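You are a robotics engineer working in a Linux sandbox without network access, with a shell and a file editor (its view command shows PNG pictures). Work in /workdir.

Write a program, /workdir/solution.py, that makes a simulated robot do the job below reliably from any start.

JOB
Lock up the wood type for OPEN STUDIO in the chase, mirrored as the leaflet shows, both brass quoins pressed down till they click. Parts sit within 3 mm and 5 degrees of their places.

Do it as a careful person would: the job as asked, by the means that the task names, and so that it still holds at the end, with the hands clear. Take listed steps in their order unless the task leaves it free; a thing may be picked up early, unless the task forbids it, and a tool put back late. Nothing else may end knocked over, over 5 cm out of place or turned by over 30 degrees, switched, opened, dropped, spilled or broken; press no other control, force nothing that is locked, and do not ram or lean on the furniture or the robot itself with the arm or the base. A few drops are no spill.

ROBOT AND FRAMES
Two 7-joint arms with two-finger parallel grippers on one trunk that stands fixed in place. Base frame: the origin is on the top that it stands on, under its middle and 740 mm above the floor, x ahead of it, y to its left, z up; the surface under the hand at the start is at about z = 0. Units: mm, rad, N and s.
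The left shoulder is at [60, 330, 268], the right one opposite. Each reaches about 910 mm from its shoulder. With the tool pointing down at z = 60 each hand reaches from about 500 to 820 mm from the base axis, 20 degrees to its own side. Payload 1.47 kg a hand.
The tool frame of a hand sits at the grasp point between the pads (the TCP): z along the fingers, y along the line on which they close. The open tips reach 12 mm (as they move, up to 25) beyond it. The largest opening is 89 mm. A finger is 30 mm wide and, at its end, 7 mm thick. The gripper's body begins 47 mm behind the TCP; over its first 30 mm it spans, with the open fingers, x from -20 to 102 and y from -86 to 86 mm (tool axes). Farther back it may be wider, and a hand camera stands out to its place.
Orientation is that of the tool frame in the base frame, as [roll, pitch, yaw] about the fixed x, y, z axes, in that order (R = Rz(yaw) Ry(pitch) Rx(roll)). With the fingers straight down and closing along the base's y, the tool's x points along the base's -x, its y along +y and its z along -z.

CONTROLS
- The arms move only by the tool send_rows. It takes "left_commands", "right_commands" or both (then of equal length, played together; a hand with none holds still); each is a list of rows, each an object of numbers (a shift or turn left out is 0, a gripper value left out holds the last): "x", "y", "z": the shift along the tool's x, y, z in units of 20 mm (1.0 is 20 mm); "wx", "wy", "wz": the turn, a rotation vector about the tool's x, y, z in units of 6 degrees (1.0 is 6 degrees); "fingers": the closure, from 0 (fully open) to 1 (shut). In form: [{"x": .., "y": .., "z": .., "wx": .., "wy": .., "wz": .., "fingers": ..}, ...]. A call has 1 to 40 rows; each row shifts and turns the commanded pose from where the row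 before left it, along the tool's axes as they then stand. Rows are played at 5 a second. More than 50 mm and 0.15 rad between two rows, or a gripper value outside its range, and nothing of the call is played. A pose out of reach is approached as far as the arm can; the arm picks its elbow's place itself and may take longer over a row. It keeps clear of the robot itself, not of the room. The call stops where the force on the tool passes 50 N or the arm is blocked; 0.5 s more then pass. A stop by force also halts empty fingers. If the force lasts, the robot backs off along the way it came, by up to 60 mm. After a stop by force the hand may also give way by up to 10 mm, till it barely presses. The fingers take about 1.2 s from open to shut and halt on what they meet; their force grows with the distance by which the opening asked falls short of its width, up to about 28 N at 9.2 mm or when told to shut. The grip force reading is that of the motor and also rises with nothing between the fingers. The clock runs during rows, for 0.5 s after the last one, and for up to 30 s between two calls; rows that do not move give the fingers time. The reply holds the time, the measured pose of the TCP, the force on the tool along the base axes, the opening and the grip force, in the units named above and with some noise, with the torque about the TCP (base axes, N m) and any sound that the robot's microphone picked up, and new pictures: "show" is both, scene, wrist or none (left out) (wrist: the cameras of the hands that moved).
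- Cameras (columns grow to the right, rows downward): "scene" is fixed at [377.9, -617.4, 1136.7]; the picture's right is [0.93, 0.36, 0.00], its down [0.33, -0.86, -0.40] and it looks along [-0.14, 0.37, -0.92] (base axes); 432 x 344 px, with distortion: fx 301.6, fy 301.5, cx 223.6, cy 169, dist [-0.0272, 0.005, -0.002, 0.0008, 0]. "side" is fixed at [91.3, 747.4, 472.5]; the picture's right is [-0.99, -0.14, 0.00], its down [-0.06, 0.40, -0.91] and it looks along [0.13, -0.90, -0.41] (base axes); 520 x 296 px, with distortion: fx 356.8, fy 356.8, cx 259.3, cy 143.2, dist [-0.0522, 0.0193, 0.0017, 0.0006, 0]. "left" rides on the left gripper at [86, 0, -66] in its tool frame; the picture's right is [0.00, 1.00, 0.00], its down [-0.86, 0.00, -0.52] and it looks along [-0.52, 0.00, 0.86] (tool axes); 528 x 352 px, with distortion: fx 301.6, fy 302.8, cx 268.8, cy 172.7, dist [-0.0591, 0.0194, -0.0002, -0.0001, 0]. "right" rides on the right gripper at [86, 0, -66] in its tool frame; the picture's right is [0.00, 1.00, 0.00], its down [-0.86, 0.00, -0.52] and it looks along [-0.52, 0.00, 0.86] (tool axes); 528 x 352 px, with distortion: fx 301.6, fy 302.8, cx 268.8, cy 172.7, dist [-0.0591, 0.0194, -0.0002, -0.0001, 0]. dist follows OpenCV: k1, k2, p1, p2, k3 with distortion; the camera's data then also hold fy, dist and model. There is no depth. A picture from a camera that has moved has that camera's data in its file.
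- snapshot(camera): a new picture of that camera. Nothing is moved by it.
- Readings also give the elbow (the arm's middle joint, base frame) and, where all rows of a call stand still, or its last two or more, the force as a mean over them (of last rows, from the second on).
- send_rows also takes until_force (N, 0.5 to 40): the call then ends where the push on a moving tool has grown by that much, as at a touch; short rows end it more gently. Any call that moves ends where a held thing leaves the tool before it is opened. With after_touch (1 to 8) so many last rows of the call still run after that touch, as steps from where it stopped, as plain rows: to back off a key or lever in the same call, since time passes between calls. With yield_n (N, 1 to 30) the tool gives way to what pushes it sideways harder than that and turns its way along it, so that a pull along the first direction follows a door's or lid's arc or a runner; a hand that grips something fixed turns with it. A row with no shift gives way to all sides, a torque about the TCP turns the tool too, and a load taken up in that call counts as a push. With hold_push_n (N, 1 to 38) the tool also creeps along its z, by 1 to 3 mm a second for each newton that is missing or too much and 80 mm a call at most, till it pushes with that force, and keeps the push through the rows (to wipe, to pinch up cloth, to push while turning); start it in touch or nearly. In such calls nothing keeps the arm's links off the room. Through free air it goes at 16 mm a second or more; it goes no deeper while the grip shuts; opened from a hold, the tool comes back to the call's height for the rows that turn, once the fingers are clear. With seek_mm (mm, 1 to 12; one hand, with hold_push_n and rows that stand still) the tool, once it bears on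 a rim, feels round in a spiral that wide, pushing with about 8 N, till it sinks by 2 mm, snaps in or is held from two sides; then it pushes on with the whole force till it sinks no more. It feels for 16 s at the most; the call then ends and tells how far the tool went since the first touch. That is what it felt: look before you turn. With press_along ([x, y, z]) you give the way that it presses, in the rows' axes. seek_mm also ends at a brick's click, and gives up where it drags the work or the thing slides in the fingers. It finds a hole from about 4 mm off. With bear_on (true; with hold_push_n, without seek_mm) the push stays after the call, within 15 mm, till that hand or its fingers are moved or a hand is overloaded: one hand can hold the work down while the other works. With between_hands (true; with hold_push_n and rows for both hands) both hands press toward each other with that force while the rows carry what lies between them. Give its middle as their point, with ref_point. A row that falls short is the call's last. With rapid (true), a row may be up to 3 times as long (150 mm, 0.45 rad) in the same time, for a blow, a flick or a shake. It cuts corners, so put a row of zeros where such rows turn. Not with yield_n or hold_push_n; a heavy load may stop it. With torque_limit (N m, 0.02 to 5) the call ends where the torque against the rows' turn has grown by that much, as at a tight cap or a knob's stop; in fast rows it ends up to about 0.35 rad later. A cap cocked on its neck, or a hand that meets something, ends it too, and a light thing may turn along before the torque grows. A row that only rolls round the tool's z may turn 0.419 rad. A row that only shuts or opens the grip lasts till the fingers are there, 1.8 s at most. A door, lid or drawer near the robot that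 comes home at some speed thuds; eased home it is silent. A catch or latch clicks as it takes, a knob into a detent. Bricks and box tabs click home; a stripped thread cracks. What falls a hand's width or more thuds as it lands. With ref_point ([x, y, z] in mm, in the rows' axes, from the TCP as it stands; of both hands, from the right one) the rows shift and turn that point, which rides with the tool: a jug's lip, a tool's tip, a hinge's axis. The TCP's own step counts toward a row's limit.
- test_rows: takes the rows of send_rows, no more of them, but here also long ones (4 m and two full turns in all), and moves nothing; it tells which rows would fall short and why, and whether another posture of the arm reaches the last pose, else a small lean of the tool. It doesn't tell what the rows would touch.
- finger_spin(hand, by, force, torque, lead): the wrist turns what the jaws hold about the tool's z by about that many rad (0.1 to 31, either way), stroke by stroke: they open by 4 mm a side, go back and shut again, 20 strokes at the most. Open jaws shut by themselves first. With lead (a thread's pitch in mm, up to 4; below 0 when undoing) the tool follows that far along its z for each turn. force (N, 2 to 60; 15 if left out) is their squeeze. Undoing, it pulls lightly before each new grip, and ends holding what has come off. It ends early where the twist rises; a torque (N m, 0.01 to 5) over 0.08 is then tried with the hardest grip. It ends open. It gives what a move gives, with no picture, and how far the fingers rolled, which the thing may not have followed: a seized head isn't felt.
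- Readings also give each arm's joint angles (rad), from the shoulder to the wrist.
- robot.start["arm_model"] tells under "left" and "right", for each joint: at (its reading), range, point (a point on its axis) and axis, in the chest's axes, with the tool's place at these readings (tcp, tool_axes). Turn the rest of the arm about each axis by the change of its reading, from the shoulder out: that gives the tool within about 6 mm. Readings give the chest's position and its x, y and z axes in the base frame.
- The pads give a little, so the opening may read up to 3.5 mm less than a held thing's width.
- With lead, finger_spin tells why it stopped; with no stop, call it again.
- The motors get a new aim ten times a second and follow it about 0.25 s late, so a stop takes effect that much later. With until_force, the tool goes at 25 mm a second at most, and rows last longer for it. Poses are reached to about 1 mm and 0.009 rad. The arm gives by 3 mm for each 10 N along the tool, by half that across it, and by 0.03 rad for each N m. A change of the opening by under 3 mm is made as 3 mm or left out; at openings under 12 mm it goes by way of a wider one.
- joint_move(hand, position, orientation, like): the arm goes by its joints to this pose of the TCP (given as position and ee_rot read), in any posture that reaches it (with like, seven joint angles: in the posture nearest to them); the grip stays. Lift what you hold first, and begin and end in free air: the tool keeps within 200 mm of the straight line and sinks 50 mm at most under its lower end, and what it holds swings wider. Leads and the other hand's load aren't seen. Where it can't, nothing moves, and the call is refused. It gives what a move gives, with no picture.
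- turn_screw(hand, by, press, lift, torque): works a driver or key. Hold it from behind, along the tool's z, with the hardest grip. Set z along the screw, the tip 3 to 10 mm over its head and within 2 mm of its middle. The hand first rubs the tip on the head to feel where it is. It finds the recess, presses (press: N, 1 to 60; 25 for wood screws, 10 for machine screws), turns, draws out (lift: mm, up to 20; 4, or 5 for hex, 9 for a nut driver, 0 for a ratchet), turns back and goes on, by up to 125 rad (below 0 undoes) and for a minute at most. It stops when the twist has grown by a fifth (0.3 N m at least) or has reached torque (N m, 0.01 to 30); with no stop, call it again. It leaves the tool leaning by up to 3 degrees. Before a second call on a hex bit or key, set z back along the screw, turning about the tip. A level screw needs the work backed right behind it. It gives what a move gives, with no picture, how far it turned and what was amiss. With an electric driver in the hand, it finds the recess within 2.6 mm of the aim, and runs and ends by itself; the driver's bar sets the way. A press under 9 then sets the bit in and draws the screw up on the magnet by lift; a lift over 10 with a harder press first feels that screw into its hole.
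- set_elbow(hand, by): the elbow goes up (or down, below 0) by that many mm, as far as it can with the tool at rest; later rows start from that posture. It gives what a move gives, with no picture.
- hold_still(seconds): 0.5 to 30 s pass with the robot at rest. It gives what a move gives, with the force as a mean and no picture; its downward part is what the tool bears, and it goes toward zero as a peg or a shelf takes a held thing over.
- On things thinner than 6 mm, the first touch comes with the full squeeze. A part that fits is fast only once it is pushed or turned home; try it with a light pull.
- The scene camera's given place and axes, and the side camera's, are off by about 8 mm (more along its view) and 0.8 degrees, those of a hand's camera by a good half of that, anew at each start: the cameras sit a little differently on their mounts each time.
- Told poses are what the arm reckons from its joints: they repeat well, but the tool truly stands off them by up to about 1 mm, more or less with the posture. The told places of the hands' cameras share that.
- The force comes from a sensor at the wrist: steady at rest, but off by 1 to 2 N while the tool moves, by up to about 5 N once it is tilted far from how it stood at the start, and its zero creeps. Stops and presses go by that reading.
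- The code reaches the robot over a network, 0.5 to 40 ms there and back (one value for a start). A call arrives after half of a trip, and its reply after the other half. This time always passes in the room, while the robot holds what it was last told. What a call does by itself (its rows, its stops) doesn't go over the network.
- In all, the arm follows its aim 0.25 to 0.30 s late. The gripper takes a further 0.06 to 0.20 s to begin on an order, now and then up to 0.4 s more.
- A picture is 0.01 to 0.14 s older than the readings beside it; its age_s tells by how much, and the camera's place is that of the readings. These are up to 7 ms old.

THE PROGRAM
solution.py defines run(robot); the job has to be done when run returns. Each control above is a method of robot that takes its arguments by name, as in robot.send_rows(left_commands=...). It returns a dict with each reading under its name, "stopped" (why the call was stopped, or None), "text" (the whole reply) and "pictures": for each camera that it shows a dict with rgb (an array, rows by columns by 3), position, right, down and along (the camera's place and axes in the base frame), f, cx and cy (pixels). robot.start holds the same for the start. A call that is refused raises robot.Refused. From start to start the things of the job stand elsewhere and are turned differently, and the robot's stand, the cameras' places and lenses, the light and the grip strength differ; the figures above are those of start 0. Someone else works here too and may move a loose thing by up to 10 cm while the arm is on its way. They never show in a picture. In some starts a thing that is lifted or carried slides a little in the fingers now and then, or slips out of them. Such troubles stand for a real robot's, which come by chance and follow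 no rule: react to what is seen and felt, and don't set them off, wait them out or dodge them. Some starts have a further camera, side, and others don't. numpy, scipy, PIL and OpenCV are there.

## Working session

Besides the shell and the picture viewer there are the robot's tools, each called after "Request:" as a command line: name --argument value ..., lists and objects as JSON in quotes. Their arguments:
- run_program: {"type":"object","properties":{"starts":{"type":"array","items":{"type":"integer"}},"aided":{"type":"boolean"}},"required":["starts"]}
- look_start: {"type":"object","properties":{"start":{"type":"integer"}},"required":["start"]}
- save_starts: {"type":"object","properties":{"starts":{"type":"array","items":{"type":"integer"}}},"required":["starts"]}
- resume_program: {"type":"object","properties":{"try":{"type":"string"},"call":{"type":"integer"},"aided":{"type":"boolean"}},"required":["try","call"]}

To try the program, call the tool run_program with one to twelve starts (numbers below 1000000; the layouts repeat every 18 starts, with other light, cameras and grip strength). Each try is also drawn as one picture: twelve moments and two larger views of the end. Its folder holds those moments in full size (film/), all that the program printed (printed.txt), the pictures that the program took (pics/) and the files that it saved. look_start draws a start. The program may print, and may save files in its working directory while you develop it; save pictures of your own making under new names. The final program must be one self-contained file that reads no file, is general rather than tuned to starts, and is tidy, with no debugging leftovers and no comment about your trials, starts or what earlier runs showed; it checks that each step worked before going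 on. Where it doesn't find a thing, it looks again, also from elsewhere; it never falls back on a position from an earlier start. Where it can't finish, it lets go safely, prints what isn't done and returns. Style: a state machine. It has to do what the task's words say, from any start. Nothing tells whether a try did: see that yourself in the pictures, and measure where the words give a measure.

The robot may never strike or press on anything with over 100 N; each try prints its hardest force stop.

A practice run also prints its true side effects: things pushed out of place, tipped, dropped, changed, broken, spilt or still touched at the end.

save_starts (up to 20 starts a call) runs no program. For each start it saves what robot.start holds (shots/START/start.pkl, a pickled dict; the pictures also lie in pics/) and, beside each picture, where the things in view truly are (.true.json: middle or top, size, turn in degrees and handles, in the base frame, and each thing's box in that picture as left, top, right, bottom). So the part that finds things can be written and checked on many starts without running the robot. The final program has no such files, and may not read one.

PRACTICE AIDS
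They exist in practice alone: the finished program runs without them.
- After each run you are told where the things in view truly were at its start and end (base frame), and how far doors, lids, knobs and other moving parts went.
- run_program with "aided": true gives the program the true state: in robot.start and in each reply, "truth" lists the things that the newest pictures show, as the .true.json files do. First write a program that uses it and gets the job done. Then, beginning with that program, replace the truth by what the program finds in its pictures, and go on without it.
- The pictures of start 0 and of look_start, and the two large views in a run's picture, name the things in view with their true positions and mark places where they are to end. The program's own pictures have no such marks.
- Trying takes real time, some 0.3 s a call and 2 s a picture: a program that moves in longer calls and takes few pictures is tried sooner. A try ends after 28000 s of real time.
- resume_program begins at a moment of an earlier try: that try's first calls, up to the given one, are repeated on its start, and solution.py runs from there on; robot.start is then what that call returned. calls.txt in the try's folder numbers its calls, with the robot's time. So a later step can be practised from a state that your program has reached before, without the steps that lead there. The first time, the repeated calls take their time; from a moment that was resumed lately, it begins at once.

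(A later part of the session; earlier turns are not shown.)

```bash
cd /workdir && cat src/g_plans.py src/f_bench.py
```

```text
# ------------------------------------------------------------------------------------ planning

TRAVEL_FLOOR = 46.0     # nothing on the table or in the chase is higher
LOOK_HEIGHT = 100.0
RELEASE = 6.0           # the jaws let go by opening this much wider than the part
UPPER_ARM_ROOM = 100.0  # round the other arm's shoulder
RAKE_GAP = 2.5          # a finger that is to push a part comes down this far behind it
HANDOVER_OFFSET = 44.0


@dataclass
class Grasp:
    """The tool's pose in the frame of a part, and what the part is taken for."""
    hand: Hand
    pose: np.ndarray
    width: float
    rest: np.ndarray = None     # the way it is to be set aside on the table
    to_hand_over: bool = False
    opening: float = OPEN


def cheapest(costs, options, judge, patience=60):
    """The option for which its cost plus what `judge` adds is least; `judge` gives None for one that won't do."""
    best, least = None, np.inf
    for index in np.argsort(costs)[:patience]:
        if costs[index] >= least:
            break
        extra = judge(options[index])
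        if extra is not None and costs[index] + extra < least:
            best, least = options[index], costs[index] + extra
    return best


def strain(margin):
    """The cost of working near the limits of an arm."""
    return np.where(margin < -4, np.inf, 0.4 * np.maximum(14 - margin, 0) + 3 * np.maximum(1 - margin, 0))


def tool_at(tips, closing, along, width):
    """The tool's pose with its fingertips at a point, shut on something that wide."""
    return frame(np.array([np.cross(closing, along), closing, along]).T, tips - tip_reach(width - 2) * along)


def grasps_for_slot(slot):
    """Tool poses, in the part's frame, with which it can go into its slot."""
    kind, toward, along = slot.kind, slot.toward @ slot.pose[:3, :3], slot.along @ slot.pose[:3, :3]
    width, height = abs(toward @ kind.size), kind.size[2]
    if kind.glyph:
        depth, offsets = height - 8, [kind.size[0] / 2 - FINGER_HALF_WIDTH - min(4.5, kind.size[0] / 4)]
    elif slot.is_quoin:
        depth, offsets = 8, [0]
    else:
        depth, offsets = (11 if kind is REGLET else 7), [12, -12, 0, 30, -30]
    return [(tool_at((height / 2 - depth) * Z + offset * along, side * toward, -Z, width), width, abs(offset) / 30)
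            for offset in offsets for side in (1, -1)]


def grasps_for_table(kind, lie, rest):
    """Tool poses, in the part's frame, that take it from one way of lying and can leave it in another."""
    up, new_up, found = lie[2, :3], rest[2, :3], []
    for axis, width in zip(np.eye(3), kind.size):
        if width > 70 or abs(axis @ up) + abs(axis @ new_up) > 0.5 or (kind.glyph and axis[2]):
            continue
        for closing in axis, -axis:
            aside = np.cross(closing, -up)
            height, span = abs(up @ kind.size), abs(aside @ kind.size)
            if up @ new_up > 0.5:
                offsets = (0, 25, -25, 50, -50) if span > 70 else (0, 10, -10)
                for lean, offset, depth in itertools.product(np.radians((0, 12, -12, 24, -22, 36, 48)), offsets, (15, 7)):
                    tips = max(height - depth, 3 + FINGER_HALF_WIDTH * abs(np.sin(lean))) - height / 2
                    pose = tool_at(tips * up + offset * aside, closing, np.sin(lean) * aside - np.cos(lean) * up, width)
                    found.append((pose, width, 8 * abs(lean) + abs(offset) / span * 10 + (depth < 10) * 4))
            elif aside @ new_up > 0.5:
                for lean in np.radians((30, 25, 20)):
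                    tips = (2 + FINGER_HALF_WIDTH * np.sin(lean) - height / 2) * up
                    tips = tips + (2 + FINGER_HALF_WIDTH * np.cos(lean) - span / 2) * new_up
                    pose = tool_at(tips, closing, -np.cos(lean) * up - np.sin(lean) * new_up, width)
                    found.append((pose, width, 3 - 4 * lean))
    return found


def handover_grasp(up, end):
    """The tool's pose in the reglet's frame, coming down on one of its ends with the camera outward."""
    closing = np.cross(-up, end * Y)
    width, height = abs(closing @ REGLET.size), abs(up @ REGLET.size)
    return tool_at(HANDOVER_OFFSET * end * Y + max(3 - height / 2, -2) * up, closing, -up, width), width


def over(point, height, yaw, lean=0.0):
    """The tool's pose from which its camera has the point in the clear part of its picture."""
    return shift(*point) @ pointing(yaw, lean) @ shift(0.4 * (height + 66) - 86, 0, -height)


class Planner:
    """Chooses poses and ways that the arms can take without touching anything."""

    def __init__(self, bench, hands):
        self.bench, self.hands = bench, hands
        self.barred = []    # (hand, pose) that turned out not to work

    def other(self, hand):
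        return self.hands[hand is self.hands[0]]

    def body_of(self, hand, pose, opening):
        arm = solve_arm(hand.shoulder, pose)[1][0]
        return [box.placed(pose) for box in finger_boxes(opening) + palm_boxes(opening)] + \
               [Box(shift(*point), np.full(3, 0.8 * ARM_RADIUS)) for point in arm]

    def room(self, hand, poses, opening, without=None, fine=True, extra=()):
        """The least gap between the hand or its arm and anything else, over the poses."""
        poses = np.reshape(poses, (-1, 4, 4))
        things = self.bench.obstacles(without) + list(extra) + [Column(self.other(hand).shoulder, UPPER_ARM_ROOM, 650)]
        gap = clearance(apply(poses, hand_points(round(opening), fine)), things)
        foreign = [thing for thing in things if np.linalg.norm((thing.pose[:3, 3] - hand.shoulder)[:2]) > 1]
        return min(gap, clearance(solve_arm(hand.shoulder, poses)[1], foreign, 25 + ARM_RADIUS) - ARM_RADIUS)

    def allowed(self, hand, pose):
        return not any(hand is who and distance(pose, there) < 12 and angle_between(pose, there) < 8
                       for who, there in self.barred)

    def effort(self, hand, poses):
        """About the seconds that it takes the hand to get to each pose, and the strain of standing there."""
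        poses = np.reshape(poses, (-1, 4, 4))
        joints, _, margin = solve_arm(hand.shoulder, poses)
        way = np.linalg.norm(poses[:, :3, 3] - hand.pose[:3, 3], axis=1)
        winding = np.abs(joints[:, 6] - hand.joints[6])
        other = self.other(hand)
        crowding = 4 * (1 - ramp(np.linalg.norm((poses[:, :3, 3] - other.shoulder)[:, :2], axis=1), 170, 270))
        for who, there in self.barred:
            crowding += 3 * (who is hand) * (np.linalg.norm(poses[:, :3, 3] - there[:3, 3], axis=1) < 70)
        return np.maximum(way / 200, winding / 45) + strain(margin) + crowding + 2 * (not other.parked)

    def route(self, hand, goal):
        """A path through free air to the goal, or None."""
        start, other = hand.target, self.other(hand)
        extra = self.body_of(other, other.pose, other.width) + [Box.between((-900, -1500, 0), (1500, 1500, TRAVEL_FLOOR))]
        cargo = np.zeros((1, 3)) if hand.load is None else hand.load.box.surface(15)

        def room(poses):
            poses = np.array(poses)
            return min(self.room(hand, poses, OPEN if hand.load is None else hand.width, None, False, extra),
                       clearance(apply(poses, cargo), self.bench.obstacles() + extra))

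        least_room = min(14, room([start]), room([goal])) - 3
        least_margin = min(4, *hand.margin([start, goal])) - 4
        a, b = start[:3, 3] - hand.shoulder, goal[:3, 3] - hand.shoulder
        share = np.array([0.12, 0.3, 0.5, 0.7, 0.88])
        bulge, straight = np.sin(np.pi * share) ** 0.5, a + share[:, None] * (b - a)
        bearings = heading(a) + share * (heading(b) - heading(a))
        radii = np.interp(share, (0, 1), (np.hypot(*a[:2]), np.hypot(*b[:2])))
        ways = [straight] + [np.array([direction(angle) for angle in bearings]) * (radii + wider * bulge)[:, None] +
                             straight * Z for wider in (0, 60, -80, 140, -170, -260)]
        ways = [way + higher * bulge[:, None] * Z for way in ways for higher in (0, 30, 80, 160, 270)]
        ways.sort(key=lambda way: np.linalg.norm(np.diff([a, *way, b], axis=0), axis=1).sum() + way[:, 2].max())
        best, least = None, 6.0
        for way in ways:
            path = hand.sweep(start, way + hand.shoulder, goal, hand.joints[6])
            lack = max(least_margin - hand.margin(path).min(), 0)
            if lack < least:
                gap = room(path)
                lack += max(least_room - gap, 0) if gap > min(3, least_room) else np.inf
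            if lack < least:
                best, least = path, lack
            if least == 0:
                break
        return best

    def viewpoint(self, point, heights, hands=None, unlike=()):
        """A hand and a pose from which to look at a point, in another direction than the poses given."""
        options = [(hand, over(point, height, yaw, lean), rank + abs(lean) / 8) for hand in hands or self.hands
                   for rank, height in enumerate(heights) for yaw in range(0, 360, 20) for lean in (0, 18, -15)]
        costs = np.concatenate([self.effort(hand, [pose for who, pose, _ in options if who is hand])
                                for hand in hands or self.hands]) + [cost for _, _, cost in options]
        costs += [sum(max(0, 100 - angle_between(pose, known)) / 3 for known in unlike) for _, pose, _ in options]
        best = cheapest(costs, options, lambda option: self.free_air(*option[:2]))
        return best and best[:2]

    def free_air(self, hand, pose):
        return 0 if self.allowed(hand, pose) and self.room(hand, pose, OPEN, fine=False) > 15 else None

    def survey_view(self):
        """The hand and the pose that show the most of the table not yet seen, and the cells that it should show."""
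        bench = self.bench
        off = np.linalg.norm(bench.cells - apply(bench.chase, CHASE_MIDDLE), axis=1)
        free = np.min([thing.gap(bench.cells) for thing in bench.tall_things() + bench.ironwork()], 0) > 15
        worth = bench.curiosity * ~bench.seen * free * bench.nearby(bench.cells) * (1.1 - ramp(off, 400, 650))
        poses = np.array([over(cell, 250, yaw) for cell in bench.cells[::7] for yaw in range(0, 360, 45)])
        poses = poses[poses[:, 0, 3] > 40]
        local = apply(np.array([inverse(pose @ CAMERA) for pose in poses]), bench.cells)
        across, down = local[..., 0] / np.maximum(local[..., 2], 1), local[..., 1] / np.maximum(local[..., 2], 1)
        shown = (np.abs(across) < 0.68) & (down > -0.44) & (down < 0.14) & (np.linalg.norm(local, axis=2) < 470)
        gain = shown @ worth
        options = [(hand, pose, cells) for hand in self.hands for pose, cells in zip(poses, shown)]
        costs = np.concatenate([(self.effort(hand, poses) + 10) / np.maximum(gain, 1e-9) for hand in self.hands])
        return cheapest(np.where(costs < 60, costs, np.inf), options, lambda option: self.free_air(*option[:2]), 200)

    def judge_grasp(self, grasp, part):
        """Sets how wide the jaws open, and gives the cost of the little room that there is, or None."""
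        tool = part.pose @ grasp.pose
        hover = moved(tool, LOOK_HEIGHT * Z)
        if not self.allowed(grasp.hand, tool) or grasp.hand.margin(hover)[0] < -4 \
                or self.room(grasp.hand, hover, OPEN, part, False) < 5:
            return None
        above, best = [moved(tool, height * Z) for height in (8, 25, 55)], None
        if min(self.room(grasp.hand, tool, grasp.width + extra, part) for extra in (-2, 4)) < 1.0:
            return None
        for extra in (16, 11, 7):
            room = self.room(grasp.hand, above + [moved(tool, 3 * Z)], grasp.width + extra, part)
            cost = (16 - extra) / 4 + 2 * max(0, 4 - room)
            if room > 1.5 and (best is None or cost < best):
                best, grasp.opening = cost, grasp.width + extra
        return best

    def useful_grasps(self, slot, part):
        """The grasps, with their costs, that take a part straight to its slot or else turn it toward upright."""
        kind, lie = part.kind, levelled(part.pose)
        if kind.upright(part.pose):
            place = self.bench.place_of(slot)
            return [(Grasp(hand, same @ pose, width), cost + float(strain(hand.margin(place @ pose))[0]) +
                     abs(np.diff(hand.wind([part.pose @ same @ pose, place @ pose]))[0]) / 45)
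                    for same in kind.alike if (part.pose @ same)[2, 2] > 0.8
                    for pose, width, cost in grasps_for_slot(slot) for hand in self.hands]
        if kind is REGLET:
            return [(Grasp(hand, *handover_grasp(lie[2, :3], end), to_hand_over=True), 0)
                    for end in (1, -1) for hand in self.hands]
        rests = [lie @ turn(axis, angle) for axis in (Y, X) for angle in (90, -90)]
        rests = [rest for rest in rests if kind.upright(rest)] or rests[:2]
        return [(Grasp(hand, pose, width, rest), cost) for rest in rests
                for pose, width, cost in grasps_for_table(kind, lie, rest) for hand in self.hands]

    def best_grasp(self, options, part, judge):
        costs = np.array([cost + np.linalg.norm(part.middle - grasp.hand.shoulder) / 100 for grasp, cost in options])
        for hand in self.hands:
            own = [index for index, (grasp, _) in enumerate(options) if grasp.hand is hand]
            if own:
                costs[own] += self.effort(hand, [part.pose @ options[index][0].pose for index in own])
        return cheapest(costs, [grasp for grasp, _ in options], judge, 500)

    def grasp(self, slot, part):
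        """How to take a part on its way to the slot; if nothing else will do, in order to move it to a better spot."""
        lie = levelled(part.pose)

        def judge(grasp):
            cost = self.judge_grasp(grasp, part)
            if cost is None or grasp.rest is None:
                return cost
            held = Part(part.kind, inverse(grasp.pose))
            return None if self.spot(grasp.hand, held, [grasp.rest], part.pose @ grasp.pose, slot, part) is None else cost

        detours = [(Grasp(hand, pose, width, lie), cost)
                   for pose, width, cost in grasps_for_table(part.kind, lie, lie) for hand in self.hands]
        return self.best_grasp(self.useful_grasps(slot, part), part, judge) or self.best_grasp(detours, part, judge)

    def spot(self, hand, load, rests, start, slot=None, without=None):
        """The pose on a free patch of table at which to leave a held part, fit for its next step toward the slot."""
        spots = self.bench.free_spots(load.kind, without)
        radius = np.linalg.norm((spots - hand.shoulder)[:, :2], axis=1)
        way = np.linalg.norm(spots - start[:3, 3], axis=1) / 100 + \
            np.linalg.norm(spots - apply(self.bench.chase, CHASE_MIDDLE), axis=1) / 200 + \
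            6 * (1 - ramp(np.linalg.norm(spots, axis=1), 180, 300)) + 3 * (1 - ramp(radius, 250, 330))
        way[(radius < 250) | (radius > 620)] = np.inf
        nearest = [index for index in np.argsort(way)[:80] if np.isfinite(way[index])]
< truncated lines 263-387 >
...----------------------------------------------------- what lies where

MAST = [Column((0, 0), 54, 75), Box.between((-125, -36, 50), (74, 36, 115)),
        Box.between((-26, -26, 0), (26, 26, 1000), shift(-15, 0, 100) @ turn(Y, -13.2))]
ROWS = (('star', 'O', 'P', 'E', 'N', 'star'), ('S', 'T', 'U', 'D', 'I', 'O'))


@dataclass(eq=False)
class Slot:
    """A place in the forme. Its part goes home `toward` what it bears on and `along` that into the corner."""
    kind: Kind
    pose: np.ndarray
    toward: np.ndarray
    along: np.ndarray
    part: Part = None
    locked: bool = False
    owed: tuple = ()    # the ways in which it is still to be pushed, however it looks
    pushes: int = 0
    tries: int = 0

    @property
    def is_quoin(self):
        return self.kind.stuff == 'brass'


def forme():
    """The leaflet's steps in their order; each row reads from right to left."""
    slots, y = [], 0.0
    for names, spacer in zip(ROWS, (REGLET, LONG_BAR)):
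        x = 0.0
        for name in names:
            width = BLOCKS[name].size[0]
            slots.append(Slot(BLOCKS[name], shift(x - width / 2, y - BLOCK_LENGTH / 2, BLOCK_HEIGHT / 2), Y, X))
            x -= width
        thickness, length, height = spacer.size
        x = -length
        slots.append(Slot(spacer, shift(x / 2, y - BLOCK_LENGTH - thickness / 2, height / 2) @ turn(Z, 90), Y, X))
        y -= BLOCK_LENGTH + thickness
    thickness, length, height = SHORT_BAR.size
    slots.append(Slot(SHORT_BAR, shift(x - thickness / 2, -length / 2, height / 2), X, Y))
    height = LONG_QUOIN.size[2]
    slots.append(Slot(LONG_QUOIN, shift(x / 2, (y - DEPTH) / 2, height / 2) @ turn(Z, 90), Y, X))
    slots.append(Slot(SHORT_QUOIN, shift((x - thickness - WIDTH) / 2, -length / 2, height / 2), X, Y))
    return slots


class Bench:
    """All that is known about the table and the things on it."""

    def __init__(self, hands):
        self.hands = hands
        self.chase = self.leaflet = None
        self.slots = forme()
        self.loose = []
        self.leads = []         # places where something showed that could not be made out
        self.mishaps = []       # places where a part fell
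        self.fallen = set()     # kinds that may lie any way up
        self.stands = list(MAST)
        for hand in hands:
            self.stands += [Column(hand.shoulder, 64, 25), Column(hand.shoulder, 50, 320)]
        low, high = TABLE.bounds()
        self.cells = np.stack(np.meshgrid(np.arange(low[0] + 20, high[0], 30), np.arange(low[1] + 20, high[1], 30), [10]),
                              -1).reshape(-1, 3)
        self.seen = np.zeros(len(self.cells), bool)
        self.curiosity = np.ones(len(self.cells))

    def place_of(self, slot):
        return self.chase @ slot.pose

    def outward(self, way):
        """A direction in the chase as the base frame has it."""
        return self.chase[:3, :3] @ way

    def error(self, slot, part=None):
        """The offset (chase axes) and the turn by which a part, by default its own, stands off a slot."""
        place = self.place_of(slot)
        pose = slot.kind.nearest_alike((part or slot.part).pose, place)
        return (pose - place)[:3, 3] @ self.chase[:3, :3], angle_between(pose, place)

    def parts(self):
        return self.loose + [slot.part for slot in self.slots if slot.part]

    def tall_things(self):
        leaflet = [] if self.leaflet is None else [Box(self.leaflet @ box.pose, box.half + 4) for box in LEAFLET]
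        return self.stands + leaflet

    def ironwork(self):
        return [] if self.chase is None else [box.placed(self.chase) for box in WALLS + LUGS + [STONE]]

    def on_stone(self, point):
        return STONE.placed(self.chase).gap(point * (1, 1, 0) + STONE_HEIGHT / 2 * Z) < 0

    def nearby(self, points):
        """Whether points lie on the piece of the table that belongs to the job."""
        off = np.linalg.norm(points - apply(self.chase, CHASE_MIDDLE), axis=-1)
        return (off < 630) & (TABLE.gap(points * (1, 1, 0) - Z) < 0)

    def fixed_screens(self, with_stone):
        """What may hide a part from a camera, other parts aside."""
        leaflet = [] if self.leaflet is None else [box.placed(self.leaflet) for box in LEAFLET]
        posts = [Box(stand.pose, stand.half * (0.8, 0.8, 1)) for stand in self.stands]
        iron = [Box(box.pose, box.half - 0.3) for box in self.ironwork()]
        return leaflet + posts + (iron if with_stone else iron[:-1])

    def screens(self, point, without=None):
        """What may hide a part that lies at this point from a camera."""
        return self.fixed_screens(not self.on_stone(point)) + [p.body for p in self.parts() if p is not without]

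    def obstacles(self, without=None):
        ground = Box(TABLE.pose, TABLE.half + (900, 900, 0))
        return [ground] + self.tall_things() + self.ironwork() + [p.box for p in self.parts() if p is not without]

    def align(self, hand, view, extra=()):
        """Corrects the hand's own idea of where it is by the chase in its picture."""
        screens = [box.placed(self.chase) for box in WALLS + LUGS] + [part.body for part in self.parts()] + list(extra)
        spread = np.array([1.0, 1.0, 1e-3, 1e-5, 1e-5, 1e-5])
        pose, support, count = fit_pose([view], CHASE_EDGES, self.chase, spread, (3, 2, 1.5, 1), screens)
        if support > 0.5 and count > 50 and view.grain(apply(pose, CHASE_MIDDLE)) < 1.0:
            change = (self.chase - pose)[:3, 3]
            hand.offset = hand.offset + change
            view.pose = moved(view.pose, change)
            view.screens = [box.placed(shift(*change)) for box in view.screens]

    def track(self, view, part, starts=(), possible=lambda fit: True):
        """Follows a known part into a new picture, from its last pose or else from other starts.

        Returns None where too little of it is in sight.
        """
        kind, screens = part.kind, self.screens(part.middle, part)
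        if in_sight(view, kind, part.pose, screens, -2) < 0.6 or view.grain(part.middle) > 1.9:
            return None
        reach = max(2.0, (1.5 + 2 * part.grain) / view.grain(part.middle))
        best = Part(kind, part.pose)
        for start in [part.pose, *starts]:
            fit = match([view], kind, start, FLAT, (reach, 0.7 * reach, 0.5 * reach, 1.5, 1), screens)
            if possible(fit) and fit.score - 0.003 * distance(fit.pose, part.pose) > best.score:
                best = fit
            if kind.glyph and best.score > SURE:
                break
        return best

    def observe(self, view, focus=None):
        """Brings the loose parts up to date from a picture. The part in focus is made out anew."""
        for part in list(self.loose):
            around = itertools.product((-4, 0, 4), repeat=2) if part is focus else ()
            fit = self.track(view, part, [shift(x, y) @ part.pose for x, y in around if x or y])
            if fit is None:
                continue
            if fit.score > UNLIKE and (part is focus or fit.doubt < 0.8 * part.doubt):
                fit = self.review(view, part, fit)
            if fit.score < (LIKELY if part is focus else UNLIKE):
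                self.lose(part)
            elif part is focus or fit.score > LIKELY and \
                    (fit.doubt < part.doubt or distance(fit.pose, part.pose) > 3 + 3 * fit.doubt):
                vars(part).update(vars(fit))
        self.discover(view)
        self.leads = [lead for lead in self.leads if all(part.box.gap(lead) > 8 for part in self.parts())]
        corners = self.cells[:, None] + 35 * np.array([X, Y, -X, -Y])
        clear = view.shows(self.cells, self.fixed_screens(False)) & view.shows(corners).all(1)
        self.seen |= clear & (view.grain(self.cells) < 1.6)

    def review(self, view, part, fit):
        """The best account of what lies where a part was tracked to, be it another part or a longer one."""
        screens, ground = self.screens(part.middle, part), fit.box.bounds()[0][2]
        width, length, _ = fit.kind.extent(turn(Z, -yaw_of(fit.pose)) @ fit.pose)
        footprint = shift(*fit.middle[:2], ground) @ turn(Z, yaw_of(fit.pose))
        for larger, *size, whole in self.footprints(view, ground, part):
            if whole and size[1] > max(width, length) + 10 and distance(larger, footprint) < size[1] / 3:
                options = identify(view, larger, *size, self.fallen, screens)
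                if options and options[0].score > LIKELY:
                    return options[0]
        return max([fit] + identify(view, footprint, width, length, self.fallen, screens), key=lambda one: one.score)

    def footprints(self, view, ground, without=None):
        """The footprints on the table or on the stone that nothing known accounts for."""
        parts = [part.body for part in self.parts() if part is not without]
        raised = ground > STONE_HEIGHT / 2
        screens = self.fixed_screens(not raised)
        return [(footprint, width, length, whole)
                for footprint, width, length, whole in footprints(view, ground, view.covered(screens + parts, 3), screens)
                if view.grain(footprint[:3, 3]) < 1.9 and width > 6 and length < 260
                and self.nearby(footprint[:3, 3]) and self.on_stone(footprint[:3, 3]) == raised]

    def discover(self, view):
        """Adds the parts that show in a picture for the first time."""
        for ground in (0.0, STONE_HEIGHT) if self.astray() else (0.0,):
            for footprint, width, length, whole in self.footprints(view, ground):
                options = identify(view, footprint, width, length, self.fallen, self.screens(footprint[:3, 3]))
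                if options and options[0].score > (LIKELY if whole else SURE):
                    self.loose.append(options[0])
                elif all(np.linalg.norm(lead - footprint[:3, 3]) > 40 for lead in self.leads):
                    self.leads.append(footprint[:3, 3] + 8 * Z)

    def surplus(self, kind):
        """How many more parts of a kind are known than the forme needs."""
        held = [hand.load for hand in self.hands if hand.load]
        return sum(part.kind is kind for part in self.parts() + held) - sum(slot.kind is kind for slot in self.slots)

    def astray(self):
        """The kinds of which a part has fallen and is not yet found."""
        return [kind for kind in self.fallen if self.surplus(kind) < 0]

    def lose(self, part):
        """Forgets where a part is and wants its surroundings looked at again."""
        self.loose = [other for other in self.loose if other is not part]
        for slot in self.slots:
            if slot.part is part:
                slot.part, slot.locked = None, False
        near = np.linalg.norm((self.cells - part.middle)[:, :2], axis=1) < 150
        self.seen &= ~near
        self.curiosity[near] = 8

    def drop(self, part):
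        """Notes that a part has fallen or tipped over about here."""
        self.lose(part)
        self.fallen.add(part.kind)
        self.mishaps.append(part.middle * (1, 1, 0) + (10 + STONE_HEIGHT * self.on_stone(part.middle)) * Z)

    def fill(self, slot, part):
        """Notes that a part stands in its slot or only a push away from it."""
        self.loose = [other for other in self.loose if other is not part]
        slot.part, slot.pushes = part, 0
        slot.owed = dict(wood=(slot.toward,), dark=(slot.along, slot.toward), brass=())[slot.kind.stuff]
        self.settle(slot)

    def within_a_push(self, slot, part):
        offset, angle = self.error(slot, part)
        farthest = (2, 2) if slot.is_quoin else (40, 25)
        return angle < 12 and abs(offset[2]) < 2 and \
            all(-3 < -offset @ way < most for way, most in zip((slot.toward, slot.along), farthest))

    def settle(self, slot):
        """Takes a slot's part back to where it bears on its neighbours, if it seems to be beyond that."""
        beyond = np.maximum(self.error(slot)[0], 0) * (1, 1, 0)
        slot.part.pose = moved(slot.part.pose, -self.outward(beyond))

    def check_forme(self, view, focus=None):
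        """Brings the parts in the chase up to date from a picture. Tells whether it showed the one in focus."""
        shown = False
        for slot in self.slots:
            if slot.part and (slot is focus or slot.kind.glyph):
                gaps = itertools.product((0, 4, 9, 15), (0, 4)) if slot is focus else [(0, 0)]
                shown |= self.find_in_slot(view, slot, gaps) and slot is focus
            if slot.part and slot.kind.stuff == 'dark':
                self.gauge(view, slot)
        return shown

    def find_in_slot(self, view, slot, gaps):
        """Looks for a slot's part where it last stood and at these gaps from its place; tells whether it showed."""
        place = slot.kind.nearest_alike(self.place_of(slot), slot.part.pose)
        starts = [moved(place, -self.outward(a * slot.toward + b * slot.along)) for a, b in gaps]
        fit = self.track(view, slot.part, starts, lambda one: self.error(slot, one)[0][:2].max() < 2)
        if fit is None or fit.grain > 1.0 or fit.score < (LIKELY if slot.kind.glyph else UNLIKE):
            return False
        vars(slot.part).update(vars(fit))
        self.settle(slot)
        return True

    def gauge(self, view, slot):
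        """Finds by its colour how far a bar stands from its corner, which its edges hardly show."""
        bar, gap = slot.part, -self.error(slot)[0] @ slot.along
        screens = self.screens(bar.middle, bar)
        if in_sight(view, bar.kind, bar.pose, screens, -1) > 0.97 and view.grain(bar.middle) < 1.0:
            poses = [moved(bar.pose, (gap - other) * self.outward(slot.along)) for other in np.arange(0, gap + 7, 0.8)]
            scores = [likeness(view, bar.kind, pose, screens) - 0.004 * distance(pose, bar.pose) for pose in poses]
            if max(scores) > LIKELY:
                bar.pose = poses[int(np.argmax(scores))]

    def free_spots(self, kind, without=None):
        """Middles of the patches of table that were seen empty."""
        things = [thing for thing in self.obstacles(without)[1:]]
        room = np.min([thing.gap(self.cells) for thing in things] +
                      [np.linalg.norm(self.cells - lead, axis=1) - 40 for lead in self.leads], 0)
        reach = kind.size[1] / 2 + 30
        inland = self.nearby(self.cells[:, None] + (reach + 60) * np.array([X, Y, -X, -Y])).all(1)
        return self.cells[self.seen & inland & (room > reach)] * (1, 1, 0)


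def yaw_of(pose):
    """The heading of the first of a part's axes that lies level."""
    return heading(pose[:3, int(abs(pose[2, 0]) > 0.7)])


def levelled(pose):
    """The way a part lies, squared to the base axes."""
    rotation = (turn(Z, -yaw_of(pose)) @ pose)[:3, :3]
    options = Rotation.create_group('O').as_matrix()
    return frame(options[np.argmax((options * rotation).sum((1, 2)))])
```

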